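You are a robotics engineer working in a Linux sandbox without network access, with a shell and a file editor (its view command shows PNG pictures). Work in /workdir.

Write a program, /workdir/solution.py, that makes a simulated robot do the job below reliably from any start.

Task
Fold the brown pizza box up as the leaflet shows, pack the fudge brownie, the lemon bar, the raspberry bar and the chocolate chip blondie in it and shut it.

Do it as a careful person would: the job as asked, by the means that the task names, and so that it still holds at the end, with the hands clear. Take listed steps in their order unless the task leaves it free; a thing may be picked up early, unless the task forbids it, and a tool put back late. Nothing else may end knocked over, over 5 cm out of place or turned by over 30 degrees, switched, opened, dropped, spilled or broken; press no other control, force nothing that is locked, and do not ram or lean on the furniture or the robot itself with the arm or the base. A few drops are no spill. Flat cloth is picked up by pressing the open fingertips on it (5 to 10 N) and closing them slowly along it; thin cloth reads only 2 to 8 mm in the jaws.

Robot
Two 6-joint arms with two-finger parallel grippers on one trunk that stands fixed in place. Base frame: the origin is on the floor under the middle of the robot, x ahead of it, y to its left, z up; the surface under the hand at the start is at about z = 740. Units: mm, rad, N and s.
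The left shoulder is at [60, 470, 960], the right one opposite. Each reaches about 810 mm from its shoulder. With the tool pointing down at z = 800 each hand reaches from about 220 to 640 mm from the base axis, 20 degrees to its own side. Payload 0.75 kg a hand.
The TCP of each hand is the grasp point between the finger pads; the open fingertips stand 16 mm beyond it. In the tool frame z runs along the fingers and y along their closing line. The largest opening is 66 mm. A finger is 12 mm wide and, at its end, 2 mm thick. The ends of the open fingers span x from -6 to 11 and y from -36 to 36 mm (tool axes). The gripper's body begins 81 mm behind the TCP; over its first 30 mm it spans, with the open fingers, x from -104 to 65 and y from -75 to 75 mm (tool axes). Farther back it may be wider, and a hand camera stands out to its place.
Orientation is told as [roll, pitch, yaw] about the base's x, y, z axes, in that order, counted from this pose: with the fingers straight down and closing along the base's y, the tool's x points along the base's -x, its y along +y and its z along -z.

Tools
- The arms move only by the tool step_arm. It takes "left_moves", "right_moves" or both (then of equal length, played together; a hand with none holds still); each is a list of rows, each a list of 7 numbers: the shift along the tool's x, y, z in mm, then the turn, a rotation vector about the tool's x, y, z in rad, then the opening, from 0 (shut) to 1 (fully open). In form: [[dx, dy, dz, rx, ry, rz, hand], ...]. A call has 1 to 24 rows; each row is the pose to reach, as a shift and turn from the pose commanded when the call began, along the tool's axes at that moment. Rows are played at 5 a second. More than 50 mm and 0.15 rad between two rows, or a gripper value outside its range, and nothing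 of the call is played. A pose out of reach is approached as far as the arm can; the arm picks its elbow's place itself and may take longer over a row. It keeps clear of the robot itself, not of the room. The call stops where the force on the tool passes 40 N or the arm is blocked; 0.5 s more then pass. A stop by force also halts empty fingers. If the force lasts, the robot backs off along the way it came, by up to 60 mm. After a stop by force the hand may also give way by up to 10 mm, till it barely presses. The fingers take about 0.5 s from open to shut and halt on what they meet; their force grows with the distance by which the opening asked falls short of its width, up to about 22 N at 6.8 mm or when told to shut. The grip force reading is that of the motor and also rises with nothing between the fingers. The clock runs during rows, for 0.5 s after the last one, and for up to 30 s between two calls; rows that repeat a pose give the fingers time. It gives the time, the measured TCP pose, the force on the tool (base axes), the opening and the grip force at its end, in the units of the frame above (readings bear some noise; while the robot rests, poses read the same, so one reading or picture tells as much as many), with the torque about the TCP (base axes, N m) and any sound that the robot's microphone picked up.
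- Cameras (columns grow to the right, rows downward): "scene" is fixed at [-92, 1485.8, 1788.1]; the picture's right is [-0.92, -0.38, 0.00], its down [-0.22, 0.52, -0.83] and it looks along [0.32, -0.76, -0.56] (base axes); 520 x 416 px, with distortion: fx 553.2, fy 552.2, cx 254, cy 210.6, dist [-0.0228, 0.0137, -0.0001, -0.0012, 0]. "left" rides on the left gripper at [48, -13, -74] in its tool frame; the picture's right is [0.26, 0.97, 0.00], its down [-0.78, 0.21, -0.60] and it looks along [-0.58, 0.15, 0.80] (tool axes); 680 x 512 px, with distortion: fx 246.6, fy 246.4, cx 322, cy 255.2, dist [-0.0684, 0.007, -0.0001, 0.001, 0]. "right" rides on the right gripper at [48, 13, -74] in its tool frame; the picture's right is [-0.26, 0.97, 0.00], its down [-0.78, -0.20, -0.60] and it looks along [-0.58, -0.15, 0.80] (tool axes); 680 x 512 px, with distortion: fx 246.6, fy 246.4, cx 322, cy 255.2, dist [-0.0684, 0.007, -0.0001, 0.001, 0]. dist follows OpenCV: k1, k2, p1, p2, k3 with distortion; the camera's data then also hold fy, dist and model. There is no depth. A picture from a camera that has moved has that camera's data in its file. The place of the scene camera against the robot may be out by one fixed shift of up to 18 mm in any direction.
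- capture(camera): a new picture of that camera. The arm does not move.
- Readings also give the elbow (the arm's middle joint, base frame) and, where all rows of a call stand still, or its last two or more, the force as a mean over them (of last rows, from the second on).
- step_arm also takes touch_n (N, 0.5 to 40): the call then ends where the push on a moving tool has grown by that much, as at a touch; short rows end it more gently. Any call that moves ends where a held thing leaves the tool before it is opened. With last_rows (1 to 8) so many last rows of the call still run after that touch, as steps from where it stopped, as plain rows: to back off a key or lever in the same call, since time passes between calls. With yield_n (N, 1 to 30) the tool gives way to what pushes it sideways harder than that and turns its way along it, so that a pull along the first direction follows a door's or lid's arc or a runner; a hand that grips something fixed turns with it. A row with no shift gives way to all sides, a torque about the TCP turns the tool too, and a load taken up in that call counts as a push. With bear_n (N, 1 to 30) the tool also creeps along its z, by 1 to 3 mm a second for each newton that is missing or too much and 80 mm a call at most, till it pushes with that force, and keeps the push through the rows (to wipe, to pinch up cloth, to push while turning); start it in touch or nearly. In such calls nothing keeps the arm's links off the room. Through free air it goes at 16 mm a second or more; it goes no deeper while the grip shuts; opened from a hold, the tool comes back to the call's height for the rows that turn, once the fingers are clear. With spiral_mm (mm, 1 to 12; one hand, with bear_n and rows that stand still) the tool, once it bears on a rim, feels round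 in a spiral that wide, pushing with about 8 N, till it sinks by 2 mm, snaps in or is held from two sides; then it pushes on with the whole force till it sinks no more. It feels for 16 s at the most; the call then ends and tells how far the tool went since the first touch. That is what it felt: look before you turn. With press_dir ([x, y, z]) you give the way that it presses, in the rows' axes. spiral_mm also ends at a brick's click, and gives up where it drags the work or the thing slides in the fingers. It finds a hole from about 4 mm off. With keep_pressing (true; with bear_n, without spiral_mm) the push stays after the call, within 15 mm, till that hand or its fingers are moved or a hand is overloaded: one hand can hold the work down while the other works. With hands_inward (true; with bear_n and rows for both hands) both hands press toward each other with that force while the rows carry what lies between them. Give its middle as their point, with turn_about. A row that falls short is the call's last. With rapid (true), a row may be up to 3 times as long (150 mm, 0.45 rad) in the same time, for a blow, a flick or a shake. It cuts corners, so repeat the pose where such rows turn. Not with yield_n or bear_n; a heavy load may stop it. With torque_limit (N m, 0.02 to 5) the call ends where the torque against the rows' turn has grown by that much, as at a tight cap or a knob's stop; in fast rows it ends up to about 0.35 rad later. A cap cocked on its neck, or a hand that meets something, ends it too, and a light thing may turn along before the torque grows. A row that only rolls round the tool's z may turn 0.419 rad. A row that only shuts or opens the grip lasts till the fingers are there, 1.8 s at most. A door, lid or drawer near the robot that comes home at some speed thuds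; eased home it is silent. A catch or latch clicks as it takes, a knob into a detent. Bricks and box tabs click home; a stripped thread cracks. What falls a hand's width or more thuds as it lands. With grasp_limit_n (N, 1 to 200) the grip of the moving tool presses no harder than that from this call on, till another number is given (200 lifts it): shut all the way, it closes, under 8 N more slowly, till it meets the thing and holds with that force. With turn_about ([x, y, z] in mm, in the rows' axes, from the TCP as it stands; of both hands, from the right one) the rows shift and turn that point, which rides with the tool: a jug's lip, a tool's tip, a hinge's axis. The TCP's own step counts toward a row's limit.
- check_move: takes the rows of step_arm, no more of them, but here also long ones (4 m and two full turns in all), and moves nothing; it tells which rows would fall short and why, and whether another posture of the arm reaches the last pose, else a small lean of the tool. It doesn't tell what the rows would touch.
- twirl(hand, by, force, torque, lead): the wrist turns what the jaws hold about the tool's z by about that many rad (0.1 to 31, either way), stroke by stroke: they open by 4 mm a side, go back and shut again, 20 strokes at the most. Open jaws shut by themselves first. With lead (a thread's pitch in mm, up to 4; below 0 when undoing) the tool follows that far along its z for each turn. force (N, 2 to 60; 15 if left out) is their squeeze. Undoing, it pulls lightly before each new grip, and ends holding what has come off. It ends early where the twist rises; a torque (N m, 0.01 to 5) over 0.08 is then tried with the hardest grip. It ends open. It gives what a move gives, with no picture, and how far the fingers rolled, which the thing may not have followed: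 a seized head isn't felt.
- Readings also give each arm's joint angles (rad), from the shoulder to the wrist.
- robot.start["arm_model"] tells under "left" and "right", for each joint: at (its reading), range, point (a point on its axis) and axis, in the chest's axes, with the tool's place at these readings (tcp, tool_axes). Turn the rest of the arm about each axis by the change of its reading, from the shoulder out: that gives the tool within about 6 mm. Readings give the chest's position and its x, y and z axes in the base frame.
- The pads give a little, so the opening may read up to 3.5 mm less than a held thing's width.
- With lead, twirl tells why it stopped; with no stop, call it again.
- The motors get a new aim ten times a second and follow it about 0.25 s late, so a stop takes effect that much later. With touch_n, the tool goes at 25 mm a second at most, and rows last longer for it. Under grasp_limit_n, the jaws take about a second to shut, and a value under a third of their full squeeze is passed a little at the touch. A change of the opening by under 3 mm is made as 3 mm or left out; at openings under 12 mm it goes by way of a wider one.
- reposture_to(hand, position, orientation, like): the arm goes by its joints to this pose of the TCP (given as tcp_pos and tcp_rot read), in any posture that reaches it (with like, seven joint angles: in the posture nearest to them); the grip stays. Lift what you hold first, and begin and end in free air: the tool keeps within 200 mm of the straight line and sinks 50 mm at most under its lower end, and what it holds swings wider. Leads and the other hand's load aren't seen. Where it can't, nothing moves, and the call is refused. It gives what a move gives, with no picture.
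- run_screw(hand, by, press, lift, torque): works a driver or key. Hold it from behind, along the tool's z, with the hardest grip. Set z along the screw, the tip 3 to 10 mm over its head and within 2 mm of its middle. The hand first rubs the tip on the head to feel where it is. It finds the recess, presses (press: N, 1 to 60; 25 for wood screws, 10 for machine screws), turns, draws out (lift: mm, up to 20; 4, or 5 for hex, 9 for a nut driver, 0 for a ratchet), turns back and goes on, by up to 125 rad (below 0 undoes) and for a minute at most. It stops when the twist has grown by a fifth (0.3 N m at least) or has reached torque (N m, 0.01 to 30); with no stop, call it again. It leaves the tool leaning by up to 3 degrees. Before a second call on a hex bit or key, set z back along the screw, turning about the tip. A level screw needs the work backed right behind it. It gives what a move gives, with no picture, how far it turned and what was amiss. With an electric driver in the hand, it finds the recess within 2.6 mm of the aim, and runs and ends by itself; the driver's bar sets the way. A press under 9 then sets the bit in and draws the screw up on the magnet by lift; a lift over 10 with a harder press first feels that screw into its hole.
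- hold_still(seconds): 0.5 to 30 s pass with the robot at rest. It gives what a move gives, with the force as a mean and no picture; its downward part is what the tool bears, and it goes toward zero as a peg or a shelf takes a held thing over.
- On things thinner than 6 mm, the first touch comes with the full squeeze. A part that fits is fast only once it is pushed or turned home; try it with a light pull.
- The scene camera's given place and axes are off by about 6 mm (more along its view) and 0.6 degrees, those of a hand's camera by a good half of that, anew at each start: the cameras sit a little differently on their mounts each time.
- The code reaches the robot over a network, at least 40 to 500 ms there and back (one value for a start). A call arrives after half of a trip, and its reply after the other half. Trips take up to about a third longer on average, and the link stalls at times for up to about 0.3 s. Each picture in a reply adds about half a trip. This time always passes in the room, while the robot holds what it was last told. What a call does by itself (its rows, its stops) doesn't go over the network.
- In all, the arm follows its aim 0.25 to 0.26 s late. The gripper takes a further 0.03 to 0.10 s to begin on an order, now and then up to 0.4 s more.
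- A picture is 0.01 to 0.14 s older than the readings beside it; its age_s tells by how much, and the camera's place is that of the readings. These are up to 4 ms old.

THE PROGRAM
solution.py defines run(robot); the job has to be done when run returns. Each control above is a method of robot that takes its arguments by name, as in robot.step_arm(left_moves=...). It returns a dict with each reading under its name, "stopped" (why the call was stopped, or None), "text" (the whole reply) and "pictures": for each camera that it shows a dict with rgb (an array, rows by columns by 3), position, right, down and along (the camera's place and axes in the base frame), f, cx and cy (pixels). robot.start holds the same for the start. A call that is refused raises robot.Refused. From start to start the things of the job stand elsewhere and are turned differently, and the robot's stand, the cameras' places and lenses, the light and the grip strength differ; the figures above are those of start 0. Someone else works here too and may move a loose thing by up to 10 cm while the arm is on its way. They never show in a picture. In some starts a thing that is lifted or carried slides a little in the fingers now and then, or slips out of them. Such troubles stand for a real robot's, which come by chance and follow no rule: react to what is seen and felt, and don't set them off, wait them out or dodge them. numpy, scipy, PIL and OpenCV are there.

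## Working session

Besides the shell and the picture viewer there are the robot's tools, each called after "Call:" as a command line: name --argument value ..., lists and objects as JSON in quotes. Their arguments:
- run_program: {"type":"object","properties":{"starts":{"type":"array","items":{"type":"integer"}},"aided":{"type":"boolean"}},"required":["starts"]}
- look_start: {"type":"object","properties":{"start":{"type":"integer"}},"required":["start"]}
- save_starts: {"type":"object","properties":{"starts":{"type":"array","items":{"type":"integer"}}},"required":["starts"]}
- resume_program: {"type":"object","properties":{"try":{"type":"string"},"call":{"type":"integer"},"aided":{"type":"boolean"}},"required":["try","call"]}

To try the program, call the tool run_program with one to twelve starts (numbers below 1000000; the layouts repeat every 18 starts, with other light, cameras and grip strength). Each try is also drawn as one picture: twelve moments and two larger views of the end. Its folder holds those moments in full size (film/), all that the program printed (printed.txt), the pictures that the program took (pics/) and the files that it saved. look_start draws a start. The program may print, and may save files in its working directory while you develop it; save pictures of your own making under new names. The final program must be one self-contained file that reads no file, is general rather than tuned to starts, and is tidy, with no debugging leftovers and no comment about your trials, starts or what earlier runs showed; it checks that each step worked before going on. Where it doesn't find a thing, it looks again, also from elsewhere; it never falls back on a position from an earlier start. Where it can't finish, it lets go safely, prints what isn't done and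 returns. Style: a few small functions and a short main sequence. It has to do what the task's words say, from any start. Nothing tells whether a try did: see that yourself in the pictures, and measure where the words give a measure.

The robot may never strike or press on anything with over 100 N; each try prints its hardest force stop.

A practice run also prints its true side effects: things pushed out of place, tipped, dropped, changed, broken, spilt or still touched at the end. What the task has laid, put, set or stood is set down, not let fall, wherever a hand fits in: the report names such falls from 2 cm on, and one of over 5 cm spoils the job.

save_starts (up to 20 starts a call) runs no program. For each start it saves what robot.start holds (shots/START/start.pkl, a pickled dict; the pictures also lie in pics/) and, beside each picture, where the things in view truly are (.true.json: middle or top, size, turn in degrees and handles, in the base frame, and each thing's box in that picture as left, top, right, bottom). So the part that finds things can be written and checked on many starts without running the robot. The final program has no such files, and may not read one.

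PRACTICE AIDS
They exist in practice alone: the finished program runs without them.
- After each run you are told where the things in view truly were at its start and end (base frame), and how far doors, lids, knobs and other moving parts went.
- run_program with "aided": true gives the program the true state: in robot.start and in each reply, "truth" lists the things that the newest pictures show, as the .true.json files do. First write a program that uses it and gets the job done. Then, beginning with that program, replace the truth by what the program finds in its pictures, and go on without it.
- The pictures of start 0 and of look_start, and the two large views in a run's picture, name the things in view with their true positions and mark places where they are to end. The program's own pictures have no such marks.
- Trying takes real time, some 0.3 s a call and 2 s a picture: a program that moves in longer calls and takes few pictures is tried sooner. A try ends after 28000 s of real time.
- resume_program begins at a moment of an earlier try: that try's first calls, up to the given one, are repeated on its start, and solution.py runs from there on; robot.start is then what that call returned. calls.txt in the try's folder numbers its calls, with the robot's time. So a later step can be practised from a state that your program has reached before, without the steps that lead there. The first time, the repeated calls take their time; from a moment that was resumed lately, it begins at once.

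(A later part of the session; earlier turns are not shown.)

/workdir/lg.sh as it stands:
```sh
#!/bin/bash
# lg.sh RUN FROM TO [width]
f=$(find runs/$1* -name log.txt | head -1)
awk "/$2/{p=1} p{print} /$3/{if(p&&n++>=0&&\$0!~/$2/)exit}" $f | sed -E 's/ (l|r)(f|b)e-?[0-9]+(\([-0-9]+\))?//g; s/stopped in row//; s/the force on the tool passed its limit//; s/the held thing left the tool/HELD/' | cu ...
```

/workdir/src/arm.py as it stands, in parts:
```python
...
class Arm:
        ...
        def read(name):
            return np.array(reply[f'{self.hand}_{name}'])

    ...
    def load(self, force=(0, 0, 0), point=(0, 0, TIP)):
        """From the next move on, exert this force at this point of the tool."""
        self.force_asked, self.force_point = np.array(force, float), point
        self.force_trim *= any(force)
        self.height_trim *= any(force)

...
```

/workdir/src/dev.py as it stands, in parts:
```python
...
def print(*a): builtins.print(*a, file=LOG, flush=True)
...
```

```bash
cd /workdir; awk '/mark fold_lid_flaps/{p=1} p{print} /mark raise_lid/{exit}' runs/121_start28/log.txt | cut -c1-330; awk '/mark pack_bars/{p=1} p{print}' runs/121_start28/log.txt | head -10 | cut -c1-700; python - <<'E'
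import pickle,glob
for s in (21,25,28,30,32,34):
    st = pickle.load(open(f'runs/121_start{s}/state_ready.pkl','rb')) if False else None
E
cat > t34.py <<'E'
import pickle, glob, sys
for s in (21, 25, 28, 30, 32, 34):
    f = open(f'runs/121_start{s}/log.txt').read()
    n = int([l for l in f.split('\n') if 'mark ready' in l][0].split()[3])
    d = pickle.load(open(f'runs/121_start{s}/look_{n:04d}.pkl', 'rb'))
    print(s, {k: v for k, v in d['truth'][1].items() if 'front' not in k and k not in ('top', 'inner')})
E
python t34.py
```

```text
== mark fold_lid_flaps 965 1613s
   plan 0.6 274.1 [430. 120.] 10 -1
968 1618s  [516  78] 21 sh0.93 err [0.5 0.5] 0.2 to90(78) in90(101) fl60 le91 lbe84 lw85(89) rbe84 rw89
     wall<-83,40,-12,0>[g2 F-1 ]
979 1634s  [432 118] 9 sh0.96 err [1.  0.8] 0.5 to90(78) in90(101) fl58 le90 lbe85 lw83(89) rbe84 rw89
982 1637s  [432 118] 9 sh0.87 err [0.4 0.5] 0.4 to90(78) in90(101) fl56(60) le93 lbe83 lw87 rbe84 rw89
     pin[g0 F19 ] lifted[g2 F2 li8,ba66,lbe88]
1000 1679s  [432 119] 9 sh0.92 err [0.  0.7] 0.3 to90(78) in90(101) ba22 fl56(60) le91 lbe82(85) lw88 rbe83 rw89
     b60[g0 F1 li7,lbe88,fl61] b90[g0 F-1 li10,lbe90] b90[g0 F0 li37] b80[g0 F0 li26] b32[g0 F2 li17,lbe86,fl68]
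1017 1725s  [433 118] 9 sh0.89 err [0.9 1.3] 0.1 to90(78) in90(101) ba39(36) li13(17) fl61 le90 lbe87 lw88 rbe86 rw89
== mark raise_lid 1017 1725s
== mark pack_bars 1238 2044s
   plan 0.6 107.5 [420. 200.] 0 -1
1243 2052s  [473 169] 14 sh0.91 err [0.9 0.4] 0.4 to90(78) in90(101) lw79(89)
     wall<-48,30,-14,0>[g2 F-2 ]
1254 2067s  [425 199] -0 sh0.88 err [ 0.4 -0.1] -0.1 to89(78) in90(101) le90 lw79(89)
1259 2074s  [424 200] -0 sh0.76 err [0.2 0.4] -0.2 to90(78) in90(101) le92 lw79(89)
== mark ready 1259 2074s
    [(308, (90, 54, 55)), (300, (90, 55, 55)), (296, (90, 54, 105)), (291, (90, 55, 105)), (289, (90, 56, 55)), (285, (90, 56, 105)), (280, (90, 57, 105))]
    [(278, (90, 54, 55)), (269, (90, 54, 105)), (266, (90, 55, 55)), (264, (90, 55, 105)), (258, (90, 56, 105)), (258, (90, 56, 55)), (253, (90, 57, 105))]
    [(265, (90, 54, 55)), (260, (90, 54, 105)), (255, (90, 55, 105)), (255, (90, 55, 55)), (249, (90, 56, 105)), (249, (90, 56, 55)), (244, (90, 57, 105))]
21 {'left': 90.8, 'left wing': 88.1, 'lid': 16.0, 'left back ear': 87.2, 'back': 36.5, 'flap': 64.6, 'right wing': 87.8, 'right back ear': 84.8, 'right': 89.1}
25 {'left': 91.4, 'left back ear': 87.9, 'left wing': 89.7, 'lid': 16.2, 'back': 36.1, 'flap': 58.8, 'right wing': 87.4, 'right back ear': 84.5, 'right': 88.9}
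28 {'left': 91.4, 'lid': 15.6, 'left wing': 88.7, 'back': 36.3, 'left back ear': 87.9, 'right wing': 89.9, 'flap': 60.3, 'right back ear': 85.2, 'right': 89.4}
30 {'left': 91.4, 'back': 36.6, 'left back ear': 87.9, 'right': 89.1, 'right back ear': 84.8, 'left wing': 88.9, 'lid': 15.9, 'flap': 61.0, 'right wing': 89.5}
32 {'left': 91.4, 'right': 89.1, 'back': 36.2, 'lid': 15.9, 'left wing': 89.2, 'left back ear': 87.9, 'right wing': 90.9, 'flap': 59.1, 'right back ear': 84.7}
34 {'left': 91.4, 'left back ear': 87.9, 'back': 35.8, 'right wing': 87.1, 'right back ear': 84.2, 'lid': 16.0, 'flap': 61.9, 'right': 88.7, 'left wing': 89.4}
```

Call:
run_program --starts '[19,30,32]' --aided true

```text
start 19: the program ran to its end; ended at 476 s after 310 calls; force stops 0; side effects: bake berry bar broken; picture: runs/123_start19/film.png
truly, at the start (base frame, mm): brown pizza box middle [425.0, 275.0, 741.0], turned -5.0 degrees; fudge brownie middle [373.0, -20.0, 754.0], turned -100.0 degrees; brown pizza box inside top [425.0, 277.0, 743.0], turned -5.0 degrees; lemon bar middle [356.0, -93.0, 754.0], turned -102.0 degrees; raspberry bar middle [480.0, -46.0, 754.0], turned -104.0 degrees; chocolate chip blondie middle [463.0, -119.0, 754.0], turned -106.0 degrees; brown pizza box left side middle [307.0, 287.0, 741.0], turned to 0.0 degrees (shut 90.0, open 0.0); brown pizza box left front ear middle [296.0, 165.0, 741.0], turned to -0.0 degrees (shut 90.0, open 0.0); brown pizza box front wall middle [413.0, 153.0, 741.0], turned to -0.0 degrees (shut 90.0, open 0.0); brown pizza box wall top middle [410.0, 123.0, 741.0], turned to -0.0 degrees (shut 90.0, open 0.0); brown pizza box inner wall middle [408.0, 94.0, 741.0], turned to -0.0 degrees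 (shut 90.0, open 0.0); brown pizza box left back ear middle [319.0, 409.0, 741.0], turned to 0.0 degrees (shut 90.0, open 0.0); brown pizza box back wall middle [437.0, 398.0, 741.0], turned to -0.0 degrees (shut 90.0, open 0.0); brown pizza box right side middle [543.0, 264.0, 741.0], turned to 0.0 degrees (shut 90.0, open 0.0); brown pizza box right front ear middle [531.0, 142.0, 741.0], turned to -0.0 degrees (shut 90.0, open 0.0); small baking sheet middle [418.0, -69.0, 746.0], turned -103.0 degrees
truly, at the end (base frame, mm): brown pizza box middle [425.0, 275.0, 741.0], turned -5.0 degrees; fudge brownie middle [364.0, -12.0, 754.0], turned -101.0 degrees; brown pizza box inside top [425.0, 277.0, 743.0], turned -5.0 degrees; lemon bar middle [350.0, -87.0, 754.0], turned -103.0 degrees; raspberry bar middle [483.0, -46.0, 754.0], turned -104.0 degrees; chocolate chip blondie middle [463.0, -118.0, 754.0], turned -106.0 degrees; small baking sheet middle [418.0, -69.0, 746.0], turned -103.0 degrees; brown pizza box inner wall middle [408.0, 94.0, 741.0], turned to -0.0 degrees (shut 90.0, open 0.0); air vent middle [360.0, -295.0, 751.0], turned -90.0 degrees; brown pizza box wall top middle [410.0, 123.0, 741.0], turned to -0.0 degrees (shut 90.0, open 0.0); bottle collar middle [450.0, -295.0, 752.0], turned -90.0 degrees; brown pizza box left front ear middle [296.0, 165.0, 741.0], turned to -0.0 degrees (shut 90.0, open 0.0); brown pizza box front wall middle [413.0, 153.0, 741.0], turned to -0.0 degrees (shut 90.0, open 0.0); brown pizza box left lid wing middle [341.0, 529.0, 741.0], turned to 0.0 degrees (shut 90.0, open 0.0); handle ring middle [275.0, -350.0, 757.0], turned -90.0 degrees; brown pizza box lid middle [448.0, 516.0, 741.0], turned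 to 0.0 degrees (shut 90.0, open 0.0)
truly, parts that move: brown pizza box left side turns from 90 (shut) to 0 (open) degrees: 0 at the start, 0 to 0 on the way, 0 at the end; brown pizza box left front ear turns from 90 (shut) to 0 (open) degrees: -0 at the start, -0 to -0 on the way, -0 at the end; brown pizza box front wall turns from 90 (shut) to 0 (open) degrees: -0 at the start, -0 to -0 on the way, -0 at the end; brown pizza box wall top turns from 90 (shut) to 0 (open) degrees: -0 at the start, -0 to -0 on the way, -0 at the end; brown pizza box inner wall turns from 90 (shut) to 0 (open) degrees: -0 at the start, -0 to -0 on the way, -0 at the end; brown pizza box left back ear turns from 90 (shut) to 0 (open) degrees: 0 at the start, 0 to 0 on the way, 0 at the end; brown pizza box back wall turns from 90 (shut) to 0 (open) degrees: -0 at the start, -0 to -0 on the way, -0 at the end; brown pizza box right side turns from 90 (shut) to 0 (open) degrees: 0 at the start, 0 to 0 on the way, 0 at the end

start 30: the program ran to its end; ended at 551 s after 310 calls; force stops 0; side effects: bake berry bar broken; picture: runs/123_start30/film.png
truly, at the start (base frame, mm): brown pizza box middle [507.0, 284.0, 741.0], turned -3.0 degrees; fudge brownie middle [387.0, -63.0, 754.0], turned -112.0 degrees; brown pizza box inside top [507.0, 286.0, 743.0], turned -3.0 degrees; lemon bar middle [355.0, -132.0, 754.0], turned -114.0 degrees; raspberry bar middle [486.0, -110.0, 754.0], turned -116.0 degrees; chocolate chip blondie middle [455.0, -178.0, 754.0], turned -118.0 degrees; brown pizza box left side middle [389.0, 291.0, 741.0], turned to 0.0 degrees (shut 90.0, open 0.0); brown pizza box front wall middle [499.0, 161.0, 741.0], turned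 to -0.0 degrees (shut 90.0, open 0.0); brown pizza box left front ear middle [382.0, 168.0, 741.0], turned to -0.0 degrees (shut 90.0, open 0.0); brown pizza box back wall middle [514.0, 407.0, 741.0], turned to -0.0 degrees (shut 90.0, open 0.0); brown pizza box left back ear middle [396.0, 413.0, 741.0], turned to 0.0 degrees (shut 90.0, open 0.0); brown pizza box wall top middle [498.0, 131.0, 741.0], turned to -0.0 degrees (shut 90.0, open 0.0); brown pizza box right side middle [625.0, 277.0, 741.0], turned to 0.0 degrees (shut 90.0, open 0.0); brown pizza box inner wall middle [496.0, 102.0, 741.0], turned to -0.0 degrees (shut 90.0, open 0.0); brown pizza box right front ear middle [617.0, 155.0, 741.0], turned to -0.0 degrees (shut 90.0, open 0.0); brown pizza box right back ear middle [631.0, 399.0, 741.0], turned to 0.0 degrees (shut 90.0, open 0.0)
truly, at the end (base frame, mm): brown pizza box middle [507.0, 284.0, 741.0], turned -3.0 degrees; fudge brownie middle [381.0, -57.0, 754.0], turned -112.0 degrees; brown pizza box inside top [507.0, 286.0, 743.0], turned -3.0 degrees; lemon bar middle [352.0, -125.0, 754.0], turned -114.0 degrees; raspberry bar middle [473.0, -102.0, 754.0], turned -115.0 degrees; chocolate chip blondie middle [455.0, -178.0, 754.0], turned -118.0 degrees; small baking sheet middle [421.0, -121.0, 746.0], turned -115.0 degrees; air vent middle [410.0, -295.0, 751.0], turned -90.0 degrees; handle ring middle [325.0, -350.0, 757.0], turned -90.0 degrees; bottle collar middle [500.0, -295.0, 752.0], turned -90.0 degrees; brown pizza box left lid wing middle [413.0, 535.0, 741.0], turned to 0.0 degrees (shut 90.0, open 0.0); bottle nipple middle [400.0, -380.0, 758.0], turned -90.0 degrees; brown pizza box inner wall middle [496.0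, 102.0, 741.0], turned to -0.0 degrees (shut 90.0, open 0.0); brown pizza box left front ear middle [382.0, 168.0, 741.0], turned to -0.0 degrees (shut 90.0, open 0.0); brown pizza box left back ear middle [396.0, 413.0, 741.0], turned to 0.0 degrees (shut 90.0, open 0.0); brown pizza box wall top middle [498.0, 131.0, 741.0], turned to -0.0 degrees (shut 90.0, open 0.0)
truly, parts that move: brown pizza box left side turns from 90 (shut) to 0 (open) degrees: 0 at the start, 0 to 0 on the way, 0 at the end; brown pizza box front wall turns from 90 (shut) to 0 (open) degrees: -0 at the start, -0 to -0 on the way, -0 at the end; brown pizza box left front ear turns from 90 (shut) to 0 (open) degrees: -0 at the start, -0 to -0 on the way, -0 at the end; brown pizza box back wall turns from 90 (shut) to 0 (open) degrees: -0 at the start, -0 to -0 on the way, -0 at the end; brown pizza box left back ear turns from 90 (shut) to 0 (open) degrees: 0 at the start, 0 to 0 on the way, 0 at the end; brown pizza box wall top turns from 90 (shut) to 0 (open) degrees: -0 at the start, -0 to -0 on the way, -0 at the end; brown pizza box right side turns from 90 (shut) to 0 (open) degrees: 0 at the start, 0 to 0 on the way, 0 at the end; brown pizza box inner wall turns from 90 (shut) to 0 (open) degrees: -0 at the start, -0 to -0 on the way, -0 at the end

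start 32: the program ran to its end; ended at 443 s after 310 calls; force stops 0; side effects: bake berry bar broken; picture: runs/123_start32/film.png
truly, at the start (base frame, mm): brown pizza box middle [397.0, 294.0, 741.0], turned -14.0 degrees; fudge brownie middle [370.0, -104.0, 754.0], turned -6.0 degrees; brown pizza box inside top [397.0, 296.0, 743.0], turned -14.0 degrees; lemon bar middle [445.0, -115.0, 754.0], turned -8.0 degrees; raspberry bar middle [387.0, 5.0, 754.0], turned -10.0 degrees; chocolate chip blondie middle [461.0, -7.0, 754.0], turned -12.0 degrees; brown pizza box front wall middle [366.0, 175.0, 741.0], turned to -0.0 degrees (shut 90.0, open 0.0); brown pizza box wall top middle [358.0, 146.0, 741.0], turned to -0.0 degrees (shut 90.0, open 0.0); brown pizza box left front ear middle [252.0, 205.0, 741.0], turned to -0.0 degrees (shut 90.0, open 0.0); brown pizza box left side middle [282.0, 324.0, 741.0], turned to 0.0 degrees (shut 90.0, open 0.0); brown pizza box inner wall middle [351.0, 117.0, 741.0], turned to -0.0 degrees (shut 90.0, open 0.0); brown pizza box right front ear middle [480.0, 146.0, 741.0], turned to -0.0 degrees (shut 90.0, open 0.0); brown pizza box right side middle [511.0, 265.0, 741.0], turned to 0.0 degrees (shut 90.0, open 0.0); small baking sheet middle [416.0, -55.0, 746.0], turned -9.0 degrees; brown pizza box back wall middle [427.0, 414.0, 741.0], turned to -0.0 degrees (shut 90.0, open 0.0); air vent middle [360.0, -245.0, 751.0], turned -90.0 degrees
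truly, at the end (base frame, mm): brown pizza box middle [397.0, 294.0, 741.0], turned -14.0 degrees; fudge brownie middle [364.0, -122.0, 754.0], turned -5.0 degrees; brown pizza box inside top [397.0, 296.0, 743.0], turned -14.0 degrees; lemon bar middle [439.0, -131.0, 754.0], turned -9.0 degrees; raspberry bar middle [379.0, -20.0, 754.0], turned -11.0 degrees; chocolate chip blondie middle [461.0, -6.0, 754.0], turned -12.0 degrees; bottle collar middle [450.0, -245.0, 752.0], turned -90.0 degrees; small baking sheet middle [416.0, -55.0, 746.0], turned -9.0 degrees; air vent middle [360.0, -245.0, 751.0], turned -90.0 degrees; travel cap middle [535.0, -260.0, 761.0], turned -90.0 degrees; training bottle middle [435.0, -340.0, 789.0], turned -90.0 degrees; bottle nipple middle [350.0, -330.0, 758.0], turned -90.0 degrees; handle ring middle [275.0, -300.0, 757.0], turned -90.0 degrees; name band middle [535.0, -355.0, 749.0], turned -90.0 degrees; brown pizza box left lid wing middle [353.0, 558.0, 741.0], turned to 0.0 degrees (shut 90.0, open 0.0); brown pizza box left back ear middle [313.0, 442.0, 741.0], turned to 0.0 degrees (shut 90.0, open 0.0)
truly, parts that move: brown pizza box front wall turns from 90 (shut) to 0 (open) degrees: -0 at the start, -0 to -0 on the way, -0 at the end; brown pizza box wall top turns from 90 (shut) to 0 (open) degrees: -0 at the start, -0 to -0 on the way, -0 at the end; brown pizza box left front ear turns from 90 (shut) to 0 (open) degrees: -0 at the start, -0 to -0 on the way, -0 at the end; brown pizza box left side turns from 90 (shut) to 0 (open) degrees: 0 at the start, 0 to 0 on the way, 0 at the end; brown pizza box inner wall turns from 90 (shut) to 0 (open) degrees: -0 at the start, -0 to -0 on the way, -0 at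 the end; brown pizza box right front ear turns from 90 (shut) to 0 (open) degrees: -0 at the start, -0 to -0 on the way, -0 at the end; brown pizza box right side turns from 90 (shut) to 0 (open) degrees: 0 at the start, 0 to 0 on the way, 0 at the end; brown pizza box back wall turns from 90 (shut) to 0 (open) degrees: -0 at the start, -0 to -0 on the way, -0 at the end
```

```bash
cd /workdir; for s in 19 30 32; do echo "=== $s"; grep -v "^   !\|^left_\|^right_\|^chest\|^time\|misfit\|gauge" runs/123_start$s/log.txt | sed -E 's/\([0-9.]+\)//g; s/^ +//; s/ -?[0-9.]+>/ /; s/ [hL]>/ /g' | awk '{if ($1==p) printf " |%s", substr($0, 3); else printf "\n%s", $0; p=$1}'; echo; done
```

```text
=== 19

raspberry bar
g: 38.5/2.3 38.5/2.7 38.5/2.7 | 38.0/3.0 38.0/3.1 38.0/2.8 | 38.5/1.9 38.5/2.3 38.5/1.9 | 38.5/1.5 38.5/1.9 38.5/1.7
i: 38.8/0.0! 38.8/0.2 38.8/0.1 | 38.8/0.1 38.8/0.0 38.8/0.0 | 38.8/0.1 38.8/0.1 38.8/0.4 | 39.0/0.0 39.0/0.0 38.8/0.0
k: 37.0/0.1 37.0/0.0 37.0/0.2 | 37.0/0.2 37.0/0.3 37.0/0.1 | 37.0/0.1 37.0/0.1 37.0/0.7 | 37.0/0.2 37.0/0.0 37.0/0.3
h: 33.5/4.6 33.5/4.1 33.5/5.5 | 33.5/3.9 33.5/3.6 33.5/4.1 | 33.8/4.1 33.8/3.5 33.5/3.9 | 34.0/2.9 34.0/2.7 34.0/2.6
j: 38.0/0.0 38.0/0.1 38.0/0.1 | 38.0/0.0 38.0/0.1 38.0/0.1 | 38.0/0.8 38.0/0.4 38.0/0.2 | 38.0/0.0 38.0/0.1 38.0/0.2
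fudge brownie
g: 38.8/2.5 38.8/3.1 38.8/2.5 | 38.5/2.6 38.5/3.1 38.5/2.5
i: 39.0/0.2! 38.8/2.5 38.8/2.1 | 39.2/0.0! 38.8/0.1 39.5/1.7
k: 38.2/2.7 38.2/3.3 38.2/2.5 | 36.8/0.1! 38.0/2.3 38.0/2.7
h: 37.5/3.8 37.5/3.9 37.5/3.2 | 37.5/3.4 37.5/4.4 37.5/3.3
j: 36.5/5.0! 36.5/4.2 36.5/5.3 | 37.0/4.8! 37.0/4.7 36.8/4.4
lemon bar
g: 41.2/3.2 41.2/3.2 41.2/3.0 | 41.5/3.0 41.5/3.0 41.2/2.3
i: 40.5/7.0 40.5/7.5 40.5/7.0 | 40.5/7.4 40.5/7.0 40.5/6.5
k: 41.0/4.4 41.0/4.1 41.2/2.8 | 41.5/2.7 41.5/2.3 41.5/2.4
h: 41.0/4.5 41.0/4.1 41.0/4.1 | 41.2/3.4 41.2/3.1 41.2/2.8
j: 40.0/10.1 40.0/10.2 40.0/9.4 | 40.0/9.7 40.0/9.8 40.0/10.1
=== 30

raspberry bar
g: 38.2/3.1 38.4/2.8 38.2/3.1 | 38.7/3.0 38.7/2.6 38.5/2.4 | 37.8/3.1 37.6/4.0 37.6/4.0 | 38.2/1.8 38.2/2.2 38.1/2.9
i: 38.1/3.0 38.1/2.7 37.9/2.4 | 37.9/2.8 38.1/3.0 37.9/2.9 | 38.1/3.4 38.1/2.8 37.9/2.6 | 38.1/2.7 38.1/3.0 37.9/2.8
k: 38.2/2.8 38.2/2.8 38.2/2.4 | 38.2/2.1 38.2/2.6 38.2/2.4 | 38.2/2.2 38.2/2.8 38.2/2.7 | 38.2/2.9 38.2/2.3 38.2/2.1
h: 37.4/4.3 37.4/3.7 37.2/3.6 | 37.0/3.8 37.0/3.4 37.0/4.2 | 36.3/4.9 36.3/5.5 36.3/5.3 | 36.9/3.3 36.8/3.5 36.8/4.0
j: 38.2/1.0 38.2/1.4 38.2/1.5 | 38.2/0.0 38.2/0.0 38.2/0.1 | 38.2/0.1 38.2/0.1 38.2/0.0 | 38.2/0.0 38.2/0.1 38.2/0.1
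fudge brownie
g: 38.1/2.6 38.1/2.7 38.1/2.9 | 37.4/3.9 37.4/2.9 37.4/3.4
i: 38.4/2.4! 38.4/3.2 38.4/2.6 | 39.0/2.4! 39.0/2.1 39.0/1.6
k: 39.3/2.1 39.3/2.0 38.5/2.0 | 37.9/3.2 37.9/2.7 37.9/2.6
h: 37.0/3.8 37.0/3.9 37.0/4.5 | 37.0/3.8 37.2/3.4 37.0/4.0
j: 37.9/2.9! 37.9/3.2 37.9/3.5 | 38.9/2.5 38.9/2.8 38.9/2.2
lemon bar
g: 41.2/3.2 41.2/3.8 41.2/3.5 | 41.2/2.6 41.2/2.4 41.2/3.0
i: 40.5/8.2 40.5/7.2 40.4/8.5 | 40.5/8.2 40.5/7.4 40.4/7.5
k: 41.4/2.3 41.4/3.0 41.4/3.1 | 41.2/3.0 41.2/4.0 41.2/3.7
h: 40.9/5.3 40.9/5.1 40.9/5.4 | 41.2/3.5 41.2/3.5 41.2/3.7
j: 40.0/10.0 40.0/10.5 40.0/10.5 | 40.0/10.7 40.0/10.8 40.0/10.9
=== 32

raspberry bar
g: 39.6/3.4 39.6/2.8 39.6/3.2 | 39.1/3.9 39.1/3.6 39.1/3.9 | 39.1/3.8 39.1/3.6 39.1/3.8 | 39.1/3.9 38.9/3.3 38.9/3.7
i: 39.1/3.1! 39.1/2.8 39.1/2.9 | 39.1/3.3 39.1/2.8 39.1/3.1 | 39.1/3.3! 39.1/2.8 39.1/3.1 | 39.1/2.9! 39.1/3.0 39.1/2.2
k: 38.9/3.9 38.9/3.9 38.9/3.4 | 39.8/2.1 39.8/2.2 39.8/1.9 | 39.1/2.9 39.1/2.4 39.1/3.1 | 39.1/3.2 39.1/3.2 39.1/3.2
h: 38.6/4.0 38.6/3.7 38.6/4.1 | 39.1/3.5 39.1/3.2 39.1/2.9 | 38.6/3.9 38.6/3.8 38.6/4.2 | 38.4/5.1 38.4/4.9 38.4/4.9
j: 37.0/1.8! 37.7/0.2 37.7/0.0 | 37.7/0.0 37.7/0.1 37.7/0.1 | 37.7/0.0 37.7/0.1 37.7/0.0 | 37.7/0.0 37.7/0.1 37.7/0.1
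fudge brownie
g: 38.2/3.2 38.2/2.8 38.2/3.2 | 37.7/4.4 37.7/3.4 37.5/4.0
i: 39.3/1.9 39.3/1.7 39.3/1.3 | 39.1/0.1! 38.6/1.0 39.8/2.3
k: 39.1/2.4 39.1/1.8 38.4/3.4 | 37.3/0.9! 37.7/1.8 37.7/2.0
h: 36.1/4.1 36.1/4.1 36.1/3.9 | 36.1/3.2 36.3/4.3 36.1/3.6
j: 37.7/2.2! 37.7/2.0 37.7/2.3 | 38.4/1.3 38.4/1.7 38.4/1.6
lemon bar
g: 41.4/2.7 41.4/3.1 41.4/3.3 | 41.4/2.4 41.4/2.8 41.4/2.9
i: 40.7/7.9 40.7/7.0 40.7/7.9 | 40.7/6.3 40.7/6.7 40.7/7.4
k: 41.4/2.9 41.4/3.5 41.4/3.4 | 41.4/2.8 41.4/2.6 41.4/2.2
h: 41.2/4.8 41.2/4.7 41.2/5.0 | 41.4/3.1 41.4/2.7 41.4/2.6
j: 40.2/10.5 40.2/9.3 40.2/9.7 | 40.2/9.8 40.2/10.0 40.2/10.6
```

```bash
cd /workdir; grep -n "grasp_limit_n" runs/107_start20/solution.py | tail -8; sed -n '/^def pick/,/^def release/p' runs/107_start20/solution.py; for s in 107_start20 107_start23 107_start24 107_start33 107_start35 108_start18 108_start23 108_start33; do echo "== $s"; ./lg.sh $s "mark raise_lid|gauge" "mark pack_bars" 3000 | awk '/mark raise_lid/{buf=""} {buf=buf"\n"$0} END{print buf}' | grep -v "^[0-9]\|spot\|plan\|R grip" | sed -E 's/\([-0-9]+,[-0-9]+,[-0-9]+ [^)]*\)/./g; s/fud\. lem\. ras\. chi\.//g' | tr '\n' ' ' | sed -E 's/ +/ /g' | cut -c1-1100; echo; done
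```

```text
911:        arm.press(path, -26 * Z - squeeze / 4 * jaws.out, jaws.tip(-60), grasp_limit_n=7.5)
956:            tilt = lean(key, 6, 20, grasp_limit_n=14)
1102:        left.press([(jaws.inner(x, z, a, g), g) for a, g in steps(start, end, 8)], -18 * Z, jaws.tip(-60), grasp_limit_n=10)
1132:        left.follow(path + path[-1:] * (5 if end[2] < 20 else 0), grasp_limit_n=14)
1217:    left.go(holding(0), 0, rest=6, grasp_limit_n=8)
1393:        arm.go(arm.T, 66, grasp_limit_n=200)
1425:    arm.go(arm.T, 0, rest=8, grasp_limit_n=4.5)
1545:            arm.go(arm.T, 66, rest=2, grasp_limit_n=200)
def pick(arm, name, middle, toward, tilt):
    """Take a bar lightly, looking again from close by. Tells whether it is held."""
    arm.travel(gripping(middle, toward, tilt, 40) @ pose(-85 * Z))
    for _ in range(3):
        arm.go(gripping(middle, toward, tilt) @ pose(-95 * Z), 66, step=30)
        found = find_bar([arm.view()], name, middle - 90, middle + 90)
        if not found or norm((found[0] - middle)[:2]) > 30:
            return False
        shift, middle, toward = norm((found[0] - middle)[:2]), found[0], toward + (found[1] - toward + 90) % 180 - 90
        if shift < 8:
            break
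    arm.go(gripping(middle, toward, tilt) @ pose(-30 * Z), 64)
    arm.go(gripping(middle, toward, tilt), step=6)
    arm.go(arm.T, 0, rest=8, grasp_limit_n=4.5)
    trace(arm, 'grip')  #D
    if 35 < arm.gap < 46:
        return True
    release(arm)
    return False


def release(arm):
== 107_start20
 == mark raise_lid 1009 1987s chi. grip[g40 F4 ] carry[g40 F4 ] chi. grip[g41 F4 ] carry[g41 F3 ] lem. grip[g41 F4 ] carry[g41 F1 ] lem. grip[g41 F4 ] carry[g41 F1 ] ras. grip[g40 F2 ] carry[g40 F0 ] ras. grip[g39 F4 ] carry[g39 F2 ] rough lemon bar 0.16 [432. 108. 762.5] fud. ras. chi. fud. grip[g36 F2 ] carry[g36 F0 ] fud. grip[g36 F0 ] carry[g36 F2 ] == mark pack_bars 1189 2344s 

== 107_start23
 == mark raise_lid 1018 1742s chi. grip[g41 F3 ] carry[g41 F2 ] chi. grip[g41 F3 ] carry[g41 F4 ] lem. grip[g41 F2 ] ! 1078 ["right hand out of reach, : row 2 (row 2: the arm would meet the robot's body; short by 9.0 mm and 0.0 rad)"] ! 1079 ["right hand out of reach, : row 2 (row 2: the arm would meet the robot's body; short by 5.0 mm and 0.0 rad)"] carry[g41 F1 ] lem. lem. grip[g41 F1 ] carry[g41 F2 ] ras. grip[g37 F0 ] carry[g37 F0 ] ras. grip[g34 F5 ] ras. grip[g33 F5 ] ras. grip[g33 F5 ] ras. grip[g33 F3 ] ras. grip[g33 F5 ] Trouble: the left hand cannot reach [275. -30. 888.]. wall<-13,77,-6,0>[g2 F-1 le92,lbe88] ras. grip[g33 F4 ] ras. grip[g32 F4 ] ras. grip[g32 F2 ] ras. grip[g32 F3 ] ras. grip[g32 F4 ] ras. grip[g32 F4 ] ras. grip[g32 F5 ] rough raspberry bar 0.53 [268. 6. 762.5] fud. lem. chi. fud. grip[g35 F2 ] carry[g35 F0 ] fud. grip[g37 F5 ] carry[g37 F6 ] ras. grip[g32 F4 ] Trouble: rounds. 

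== 107_start24
 == mark raise_lid 1060 1709s chi. grip[g41 F1 ] carry[g41 F0 ] chi. grip[g41 F0 ] carry[g41 F1 ] ras. grip[g39 F2 ] carry[g39 F2 ] ras. grip[g38 F4 ] carry[g38 F6 ] lem. grip[g41 F3 ] carry[g41 F1 ] lem. grip[g41 F3 ] carry[g41 F1 ] rough raspberry bar 0.0 [ 222. -420. 762.5] fud. lem. chi. fud. grip[g38 F1 ] carry[g38 F1 ] fud. grip[g37 F5 ] carry[g37 F2 ] == mark pack_bars 1240 2001s 

== 107_start33
 == mark raise_lid 1110 1982s lem. grip[g41 F1 ] carry[g41 F1 ] lem. grip[g41 F4 ] carry[g41 F7 ] fud. grip[g35 F1 ] carry[g35 F0 ] fud. grip[g37 F3 ] carry[g37 F6 ] chi. grip[g41 F1 ] carry[g41 F1 ] chi. grip[g41 F1 ] carry[g41 F4 ] rough fudge brownie 0.1 [ 182. -382. 762.5] lem. ras. chi. ras. grip[g37 F1 ] carry[g37 F1 ] ras. grip[g35 F2 ] ras. grip[g34 F3 ] rough fudge brownie 0.47 [438. 120. 762.5] lem. ras. chi. ras. grip[g35 F4 ] rough fudge brownie 0.2 [444. 118. 762.5] lem. ras. chi. ras. grip[g34 F2 ] ras. grip[g34 F2 ] ras. grip[g33 F5 ] Trouble: rounds. wall<-1,30,-5,0>[g2 F-1 le92,lbe88] ras. grip[g33 F1 ] ras. grip[g33 F1 ] ras. grip[g33 F4 ] ras. grip[g33 F4 ] Trouble: rounds. 

== 107_start35
 gauge [-5.5 -1.5 0. 0. 0. -0.6] == mark find_box 43 48s a8<4,-1,0,0>[g62 F25 le13] a24<4,0,1,0>[g60 F26 le33] a46<6,-1,0,0>[g56 F25 le57] a8[g56 F26 le40] a24[g48 F24 le69] f46<4,0,0,0>[g4 F23 le135] f35<4,-1,0,0>[g23 F27,le144,lbe-18] wall<-40,-9,18,0>[g2 F-2 le94] a8[g60 F26 ri14] a24<-5,-1,0,0>[g58 F26 ri31] ! 219 [' 7 (left hand): HELD; '] a46<-7,-1,0,0>[g42 F0 ri19] f46[g31 F17 ] f46[g16 F18 ] f46[g1 F19 ] a8[g58 F26 ri33] a24[g54 F24 ri54] a46<-6,-1,1,0>[g48 F26 ri82] f46[g42 F28 ri84] f46[g38 F26 ] f46[g31 F29 ri90] f46[g12 F16,ri138,rfe-3] == mark fold_sides 285 407s e85[g45 F9,le82] e46[g15 F16,le71,lbe-16] in<-4,0,-1,0>[g5 F12,le74,lbe-19] e85<-5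,3,-1,0>[g46 F18] e120[g60 F11 ] wall<-20,13,-2,0>[g2 F-3 le92] e85[g44 F14 ri78,rfe71] e46<-1,3,0,0>[g13 F19 ri69,rfe120] in<3,5,-2,0>[g6 F20] e85<1,3,-1,0>[g46 F23] e120[g58 F21 ] wall<65,-17,4,0>[g2 F2 le92] e85[g44 F18 le82,lbe77] e46[g13 F11 le70,lbe131] in<-4,-4,0,0>[g5 F12 le74,lbe134] e85<-3,-5,0,0>[g46 F10] e120[g60 F12 ] e85[g45 F16,ri80] e46[g14 F19,ri70] in<4,-2,1,0>[g11 F21] e85[g46 F14] e120[g61 F18 ] == mark fold_ear

== 108_start18
 gauge [1.7 2.5 0. 0. 0. 0.5] raspberry bar (array([ 485.8, -250.2, 762.5]), 160.0) 0.1 ras. ! 53 [' 5 (right hand): HELD; '] grip gap 37.8 force 4.8 z [495.0, -242.0, 793.0] up gap 37.8 force 4.9 grip37.8[g38 F1 ] raspberry bar (array([ 490.9, -245.3, 762.5]), 160.0) 0.1 ras. ! 72 [' 4 (right hand): HELD; '] grip gap 40.7 force 0.3 grip37.6[g38 F0 ] ! 74 [' 3 (right hand): HELD; '] z [501.0, -238.0, 754.0] up gap 39.4 force 0.1 raspberry bar (array([ 495.9, -241.3, 762.5]), 160.0) 0.1 grip gap 39.2 force 0.5 z [502.0, -235.0, 754.0] up gap 39.2 force 0.0 ras. grip39.2[g39 F0 ] fudge brownie (array([ 589.5, -287.2, 762.5]), 164.0) 0.1 fud. ! 110 [' 4 (right hand): HELD; '] grip gap 38.9 force 1.7 z [600.0, -281.0, 796.0] up gap 38.9 force 1.5 grip38.9[g39 F-1 ] lemon bar (array([ 614.1, -217.4, 762.5]), 162.0) 0.1 grip gap 41.6 force 2.0 z [618.0, -213.0, 782.0] up gap 41.6 force 1.6 lem. grip41.6[g42 F3 ] chocolate chip blondie (array([ 512.5, -178.5, 762.5]), 158.0) 0.1 grip gap 40.9 force 3.8 z [517.0, -174.0, 783.0] up gap 40.9 force 3.7 chi. grip40.9[g41 F3 ] raspberry bar (arra

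== 108_start23
 gauge [-10.5 5.2 0. 0. 0. 0.6] raspberry bar (array([ 481.8, -188.4, 762.5]), 184.0) 0.1 ras. ! 53 [' 4 (right hand): HELD; '] grip gap 38.4 force 4.3 z [480.0, -179.0, 794.0] up gap 38.4 force 4.6 grip38.4[g38 F2 ] raspberry bar (array([ 486.8, -183.5, 762.5]), 184.0) 0.1 ras. ! 72 [' 5 (right hand): HELD; '] grip gap 39.6 force 2.5 z [484.0, -175.0, 795.0] up gap 39.6 force 2.1 grip39.6[g40 F1 ] raspberry bar (array([ 492.9, -178.5, 762.5]), 183.0) 0.1 grip gap 40.0 force 1.5 z [484.0, -175.0, 784.0] up gap 40.0 force 1.1 ras. grip40.0[g40 F1 ] fudge brownie (array([ 590.9, -179.5, 762.5]), 188.0) 0.1 fud. ! 110 [' 5 (right hand): HELD; '] grip gap 39.2 force 0.7 z [585.0, -173.0, 754.0] up gap 40.0 force 0.1 grip40.4[g40 F0 ] lemon bar (array([ 585.6, -104.4, 762.5]), 186.0) 0.13 grip gap 41.2 force 3.8 z [577.0, -99.0, 785.0] up gap 41.2 force 3.1 lem. grip41.2[g41 F2 ] chocolate chip blondie (array([ 475.5, -113.4, 762.5]), 182.0) 0.1 grip gap 40.8 force 2.9 z [466.0, -109.0, 784.0] up gap 40.8 force 3.9 chi. grip40.8[g41 F3 ] raspberry bar (array([ 490.9, -179.5, 762.5]), 183.

== 108_start33
 gauge [ 7.4 -3. 0. 0. 0. 0. ] raspberry bar (array([ 417.9, -277.7, 762.5]), 265.0) 0.1 ras. ! 53 [' 4 (right hand): HELD; '] grip gap 38.6 force 4.6 z [431.0, -275.0, 791.0] up gap 38.6 force 4.3 grip38.6[g39 F-0 ] raspberry bar (array([ 423.9, -276.7, 762.5]), 266.0) 0.1 grip gap 39.8 force 3.0 ras. grip39.8[g40 F4 ] ! 74 [' 4 (right hand): HELD; '] z [432.0, -275.0, 785.0] up gap 39.5 force 2.4 raspberry bar (array([ 428.9, -275.7, 762.5]), 266.0) 0.1 grip gap 39.8 force 2.2 z [439.0, -275.0, 786.0] up gap 39.8 force 1.8 ras. grip39.8[g40 F2 ] fudge brownie (array([ 425.9, -167.7, 762.5]), 270.0) 0.1 fud. ! 110 [' 3 (right hand): HELD; '] grip gap 39.5 force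 1.2 z [440.0, -162.0, 794.0] up gap 39.5 force 1.5 grip39.5[g40 F1 ] lemon bar (array([ 351. , -163.6, 762.5]), 268.0) 0.1 grip gap 41.2 force 3.6 z [359.0, -163.0, 784.0] up gap 41.2 force 4.1 lem. grip41.2[g41 F2 ] chocolate chip blondie (array([ 344.9, -273.6, 762.5]), 264.0) 0.1 grip gap 41.2 force 3.5 z [354.0, -272.0, 785.0] up gap 41.2 force 3.9 chi. grip41.2[g41 F4 ] raspberry bar (array([ 428.9, -275.7, 762.5]), 266.
```

```bash
cd /workdir; ls runs/121_start28/pics | tail -32 | tr '\n' ' '; ls runs/121_start28/film; for s in 21 25 30 32 34; do echo "== $s"; awk '/mark ready/{p=1} p{print}' runs/121_start$s/log.txt | grep -v "^    \[" | cut -c1-900 | head -8; done
```

```text
841_left.json 841_left.png 842_right.json 842_right.png 853_left.json 853_left.png 854_right.json 854_right.png 856_left.json 856_left.png 857_right.json 857_right.png 897_left.json 897_left.png 898_right.json 898_right.png 930_left.json 930_left.png 931_right.json 931_right.png 953_left.json 953_left.png 954_right.json 954_right.png 956_left.json 956_left.png 957_right.json 957_right.png 997_left.json 997_left.png 998_right.json 998_right.png 00_0s.png
01_44s.png
02_109s.png
03_171s.png
04_293s.png
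05_624s.png
06_802s.png
07_1098s.png
08_1350s.png
09_1675s.png
10_2284s.png
11_2469s.png
== 21
== mark ready 1283 2468s
     s[g57 F2 li51,lbe90,ba90,rbe90] s[g57 F2 li55] s[g57 F3 ] s[g57 F2 ] tipped[g57 F1 ] caught[g66 F2 li67,fl66] s[g57 F1 fl76] s[g57 F2 fl82] s[g57 F2 fl86] s[g57 F2 fl89] bent[g54 F2 ] s[g58 F4 li67,fl104] s[g58 F6 fl109] s[g58 F4 ] in[g57 F2 ] s[g58 F8 li71,fl112] s[g58 F6 li74] s[g58 F8 li75] s[g58 F7 li77] s[g58 F7 li79,fl112] s[g58 F9 fl110] down[g22 F-1 ] off[g25 F-3 li94,ba88,fl86] press[g0 F5 ] eased[g0 F-3 ]
1333 2590s  [465 169] -3 sh0.77 err [-0.2  0. ] -0.1 ba88 li86(94) fl87 rbe84(90)
== mark close_box 1335 2590s
== 25
== mark ready 1264 2006s
     s[g57 F3 lbe90,li53,ba90,rbe90] s[g57 F1 li56] s[g57 F2 ] s[g57 F2 ] tipped[g57 F1 ] caught[g66 F2 li66,fl61] s[g57 F-0 fl71] s[g57 F0 fl78] s[g57 F1 fl85] s[g57 F2 fl92] bent[g54 F3 ] s[g57 F2 li65,ba90,fl105] s[g58 F4 fl107] s[g58 F4 ] in[g57 F2 ] s[g58 F8 li70,fl110] s[g58 F8 li72] s[g58 F9 li74] s[g58 F6 li76] s[g58 F8 li79] s[g58 F10 li81] down[g23 F-2 ] off[g26 F-3 li90,fl90] press[g0 F6 li92,fl88] eased[g0 F-2 ]
1314 2112s  [454 169] -1 sh0.65>0.65>0.65 err [-0.4  0.5] 0.0 to90(79) in90(100) ba90 li91 fl53(87) rbe85(90)
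== mark close_box 1316 2112s
== 30
== mark ready 1325 2566s
     s<3,-2,0,0>[g57 F15 ba91,lbe92,rbe91,li39] s[g58 F25 lbe94,rbe94] s[g59 F33 lbe99,rbe99] s[g59 F31 lbe103,rbe103] tipped[g59 F32 lbe105,rbe105] caught<2,-4,1,0>[g66 F1 lw85] s[g58 F22 ] s[g59 F28 ] s<1,-3,0,0>[g59 F30 ] s[g59 F31 ] bent[g54 F2 ] s[g59 F33 ]
   ! 1350 ['stopped in row 2 (left hand): the force on the tool passed its limit at 43 N ; ']
     s[g58 F7 ]
   ! 1351 ['stopped in row 2 (left hand): the force on the tool passed its limit at 49 N ; ']
     s[g58 F9 lbe105,rbe104] in[g58 F-0 ]
   ! 1355 ['stopped in row 2 (left hand): the force on the tool passed its limit at 40 N ; ']
     s[g58 F5 lbe92,rbe92]
== 32
== mark ready 1322 2019s
     s<2,-4,0,0>[g58 F2 ba90,li46,lbe90,rbe90] s[g58 F3 li49] s[g58 F4 li52] s[g58 F4 ] tipped[g58 F4 ] caught[g66 F2 li68,fl64] s[g58 F1 fl70] s[g58 F1 fl77] s[g58 F0 fl80] s[g58 F-0 fl83] bent[g54 F2 ] s[g58 F1 fl100] s[g58 F3 ba89,li70,fl109] s[g59 F1 fl111] in[g57 F3 ] s[g58 F-0 li72] s[g58 F2 ] s[g58 F0 li74] s[g58 F-0 li76] s[g59 F2 ] s[g59 F2 li81] down[g23 F3 ] off<-2,-3,-1,0>[g26 F-3 ba88,li84,fl92] press[g0 F3 li94,fl86] eased[g0 F-2 ]
1372 2123s  [494 182] -10 sh0.75 err [0.3 2.1] 0.7 to90(78) in90(100) ba88 li86(94) fl85 le94(91) rbe85(90)
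== mark close_box 1374 2123s
== 34
== mark ready 1264 2427s
     s[g57 F0 lbe90,ba90,rbe90,li56] s[g57 F2 ] s[g57 F1 li59] s[g57 F0 ] tipped[g57 F1 ] caught[g66 F2 li67] s[g57 F-1 fl73] s[g57 F-0 fl79] s[g57 F1 fl84] s[g57 F3 li62,fl78] bent[g54 F2 ] s[g57 F5 fl71] s[g57 F11 fl72] s[g57 F15 ] in[g56 F-4 ] s<-1,-8,0,0>[g57 F3 ba86,li70,fl62] s[g57 F2 li73] s[g57 F2 li74] s[g57 F1 ] tipped<-1,6,0,0>[g57 F-0 ba90,li71] caught[g66 F2 ] s[g57 F-1 fl67] s[g57 F-2 ba89,li72,fl70] s[g57 F-1 ba87,li74,fl76] s[g57 F-2 fl82] bent[g54 F3 ] s[g58 F-1 fl98] s[g58 F-0 ba90,li70,fl110] s[g58 F-0 ] in[g57 F2 ] s[g58 F2 li72,fl113] s[g58 F13 ] s[g58 F14 li76] s[g58 F18 li79] s[g58 F21 li81] s[g58 F21 li84] down[g23 F-5 ] off[g26 F-2 li92,fl89] press[g0 F6 ] eased[g0 F-3 ]
1333 2577s  [439 159] 4 sh0.76 err [-1.3  1. ] 0.3 to90(80) in90(99) ba90 li85(93) fl81(88) le93 lw81(90) rbe85(90)
== mark close_box 1335 2577s
```

```bash
cd /workdir; ls runs/121_start28/pics/*.png | sed 's/.*\///' | sort -n | tail -32 | tr '\n' ' '; echo; ls runs/121_start30/pics/*.png | sed 's/.*\///' | sort -n | tail -22 | tr '\n' ' '; cat src/blank.py | head -60
```

```text
1322_left.png 1323_right.png 1327_left.png 1328_right.png 1355_right.png 1374_right.png 1393_right.png 1416_left.png 1417_right.png 1418_left.png 1419_right.png 1421_left.png 1422_right.png 1432_left.png 1433_right.png 1437_left.png 1438_right.png 1466_right.png 1485_right.png 1504_right.png 1527_left.png 1528_right.png 1530_left.png 1531_right.png 1533_left.png 1534_right.png 1544_left.png 1545_right.png 1547_left.png 1548_right.png 1550_left.png 1551_right.png 
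1393_right.png 1397_left.png 1398_right.png 1426_right.png 1445_right.png 1464_right.png 1487_left.png 1488_right.png 1489_left.png 1490_right.png 1492_left.png 1493_right.png 1503_left.png 1504_right.png 1508_left.png 1509_right.png 1536_right.png 1555_right.png 1578_left.png 1579_right.png 1580_left.png 1581_right.png # ---------------------------------------------------------------- the blank
# Its own frame: x toward the right wall, y toward the lid, z up from the table.
CARD = 2.7


def panel_list():
    """(name, parent, outline laid flat); outlines run anticlockwise and begin with their crease."""
    def mirrored(points, sx, sy=1):
        points = np.array(points, float) * [sx, sy]
        return points if sx * sy > 0 else np.roll(points[::-1], 2, 0)

    def strip(y0, half0, y1, half1):
        return np.sign(y1 - y0) * np.array([(-half0, 0), (half0, 0), (half1, 0), (-half1, 0)]) \
            + np.outer([y0, y0, y1, y1], [0, 1])

    wall = [(91.4, 93.3), (91.4, -93.3), (144.5, -93.3), (144.5, 93.3)]
    ear = [(94.8, 93.3), (142.7, 93.3), (142.7, 134), (133, 153.8), (94.8, 153.8)]
    wing = [(85.6, 326.6), (85.6, 156.6), (95.6, 157.8), (107.8, 167.8), (121, 185.6), (130.8, 205), (130.8, 305.6)]
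    tab = [(66.5, -208.6), (33, -208.6), (34, -211.3), (65.5, -211.3)]
    panels = [('floor', None, strip(-96.5, 91.4, 96.7, 91.4)),
              ('front', 'floor', strip(-96.5, 93, -149.7, 93)),
              ('top', 'front', strip(-149.7, 91, -156.3, 90)),
              ('inner', 'top', strip(-156.3, 88.9, -208.6, 85.3)),
              ('back', 'floor', strip(96.7, 91.4, 149.7, 91.4)),
              ('lid', 'back', strip(149.7, 85.6, 331.8, 85.6)),
              ('flap', 'lid', strip(331.8, 82, 377.6, 70))]
    for side, sx in (('left', -1), ('right', 1)):
        panels += [(side, 'floor', mirrored(wall, sx)),
                   (side + ' front ear', side, mirrored(ear, sx, -1)),
                   (side + ' back ear', side, mirrored(ear, sx)),
                   (side + ' wing', 'lid', mirrored(wing, sx)),
                   (side + ' tab', 'inner', mirrored(tab, sx))]
    return panels


class Blank:
    """The panels as a tree of hinges, with points along their edges and on their faces."""

    def __init__(self):
        self.names, parents, self.outlines = zip(*panel_list())
        count = len(self.names)
        self.parent = [self.names.index(p) if p else -1 for p in parents]
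        self.hinge = np.array([[*o[0], CARD / 2] for o in self.outlines])
        self.axis = np.array([unit([*(o[1] - o[0]), 0]) for o in self.outlines])
        self.moves = np.eye(count, dtype=bool)
        for i in range(1, count):
            self.moves[:, i] |= self.moves[:, self.parent[i]]
        self.sides = np.zeros((count, 3, 7))
        edges = []
        for i, outline in enumerate(self.outlines):
            for k, (a, b) in enumerate(zip(outline, np.roll(outline, -1, 0))):
                along, steps = unit(b - a), int(norm(b - a) / 6)
                out = np.array([along[1], -along[0]])
                self.sides[i, :, k] = [*out, -out @ a]
                edges += [(i, *(a + (b - a) * (j + 0.5) / steps), CARD / 2, *out, 0) for j in range(steps)]
        edges = np.array(edges)
        self.owner, self.point, self.out = edges[:, 0].astype(int), edges[:, 1:4], edges[:, 4:]
        beside = self.flat_panel(self.point + 0.5 * self.out)
        self.crease = np.where(beside < 0, -1, np.maximum(beside, self.owner))
        grid = np.mgrid[-140:141:14, -203:378:14, 0:1].reshape(3, -1).T + CARD / 2 * Z
```

View /workdir/runs/121_start28/pics/1355_right.png

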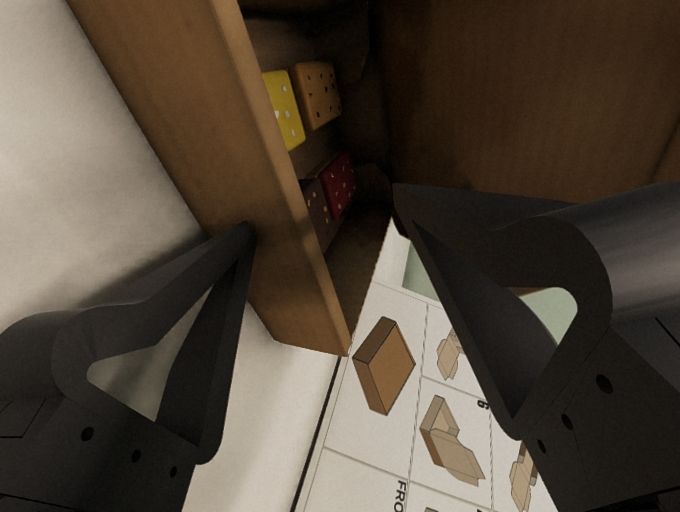

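View /workdir/runs/121_start28/film/10_2284s.png

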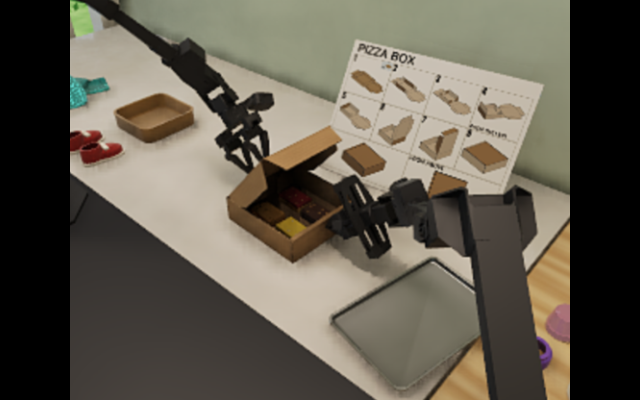

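```bash
cd /workdir; python - <<'E'
import cv2, numpy as np
out = []
for f, (x0, y0, x1, y1) in (('runs/121_start28/pics/1355_right.png', (270, 0, 450, 270)), ('runs/121_start28/pics/1393_right.png', (270, 0, 450, 270)), ('runs/121_start30/pics/1426_right.png', (270, 0, 450, 270))):
    im = cv2.imread(f)[y0:y1, x0:x1].astype(float) / 255
    im = cv2.resize(np.clip(im * 3.2, 0, 1) ** 0.7, None, fx=3, fy=3, interpolation=cv2.INTER_CUBIC)
    out.append(np.clip(im, 0, 1) * 255)
cv2.imwrite('v/z1.png', np.hstack(out))
E
```

```text
[ WARN:0@0.100] global loadsave.cpp:1063 imwrite_ Unsupported depth image for selected encoder is fallbacked to CV_8U.
```

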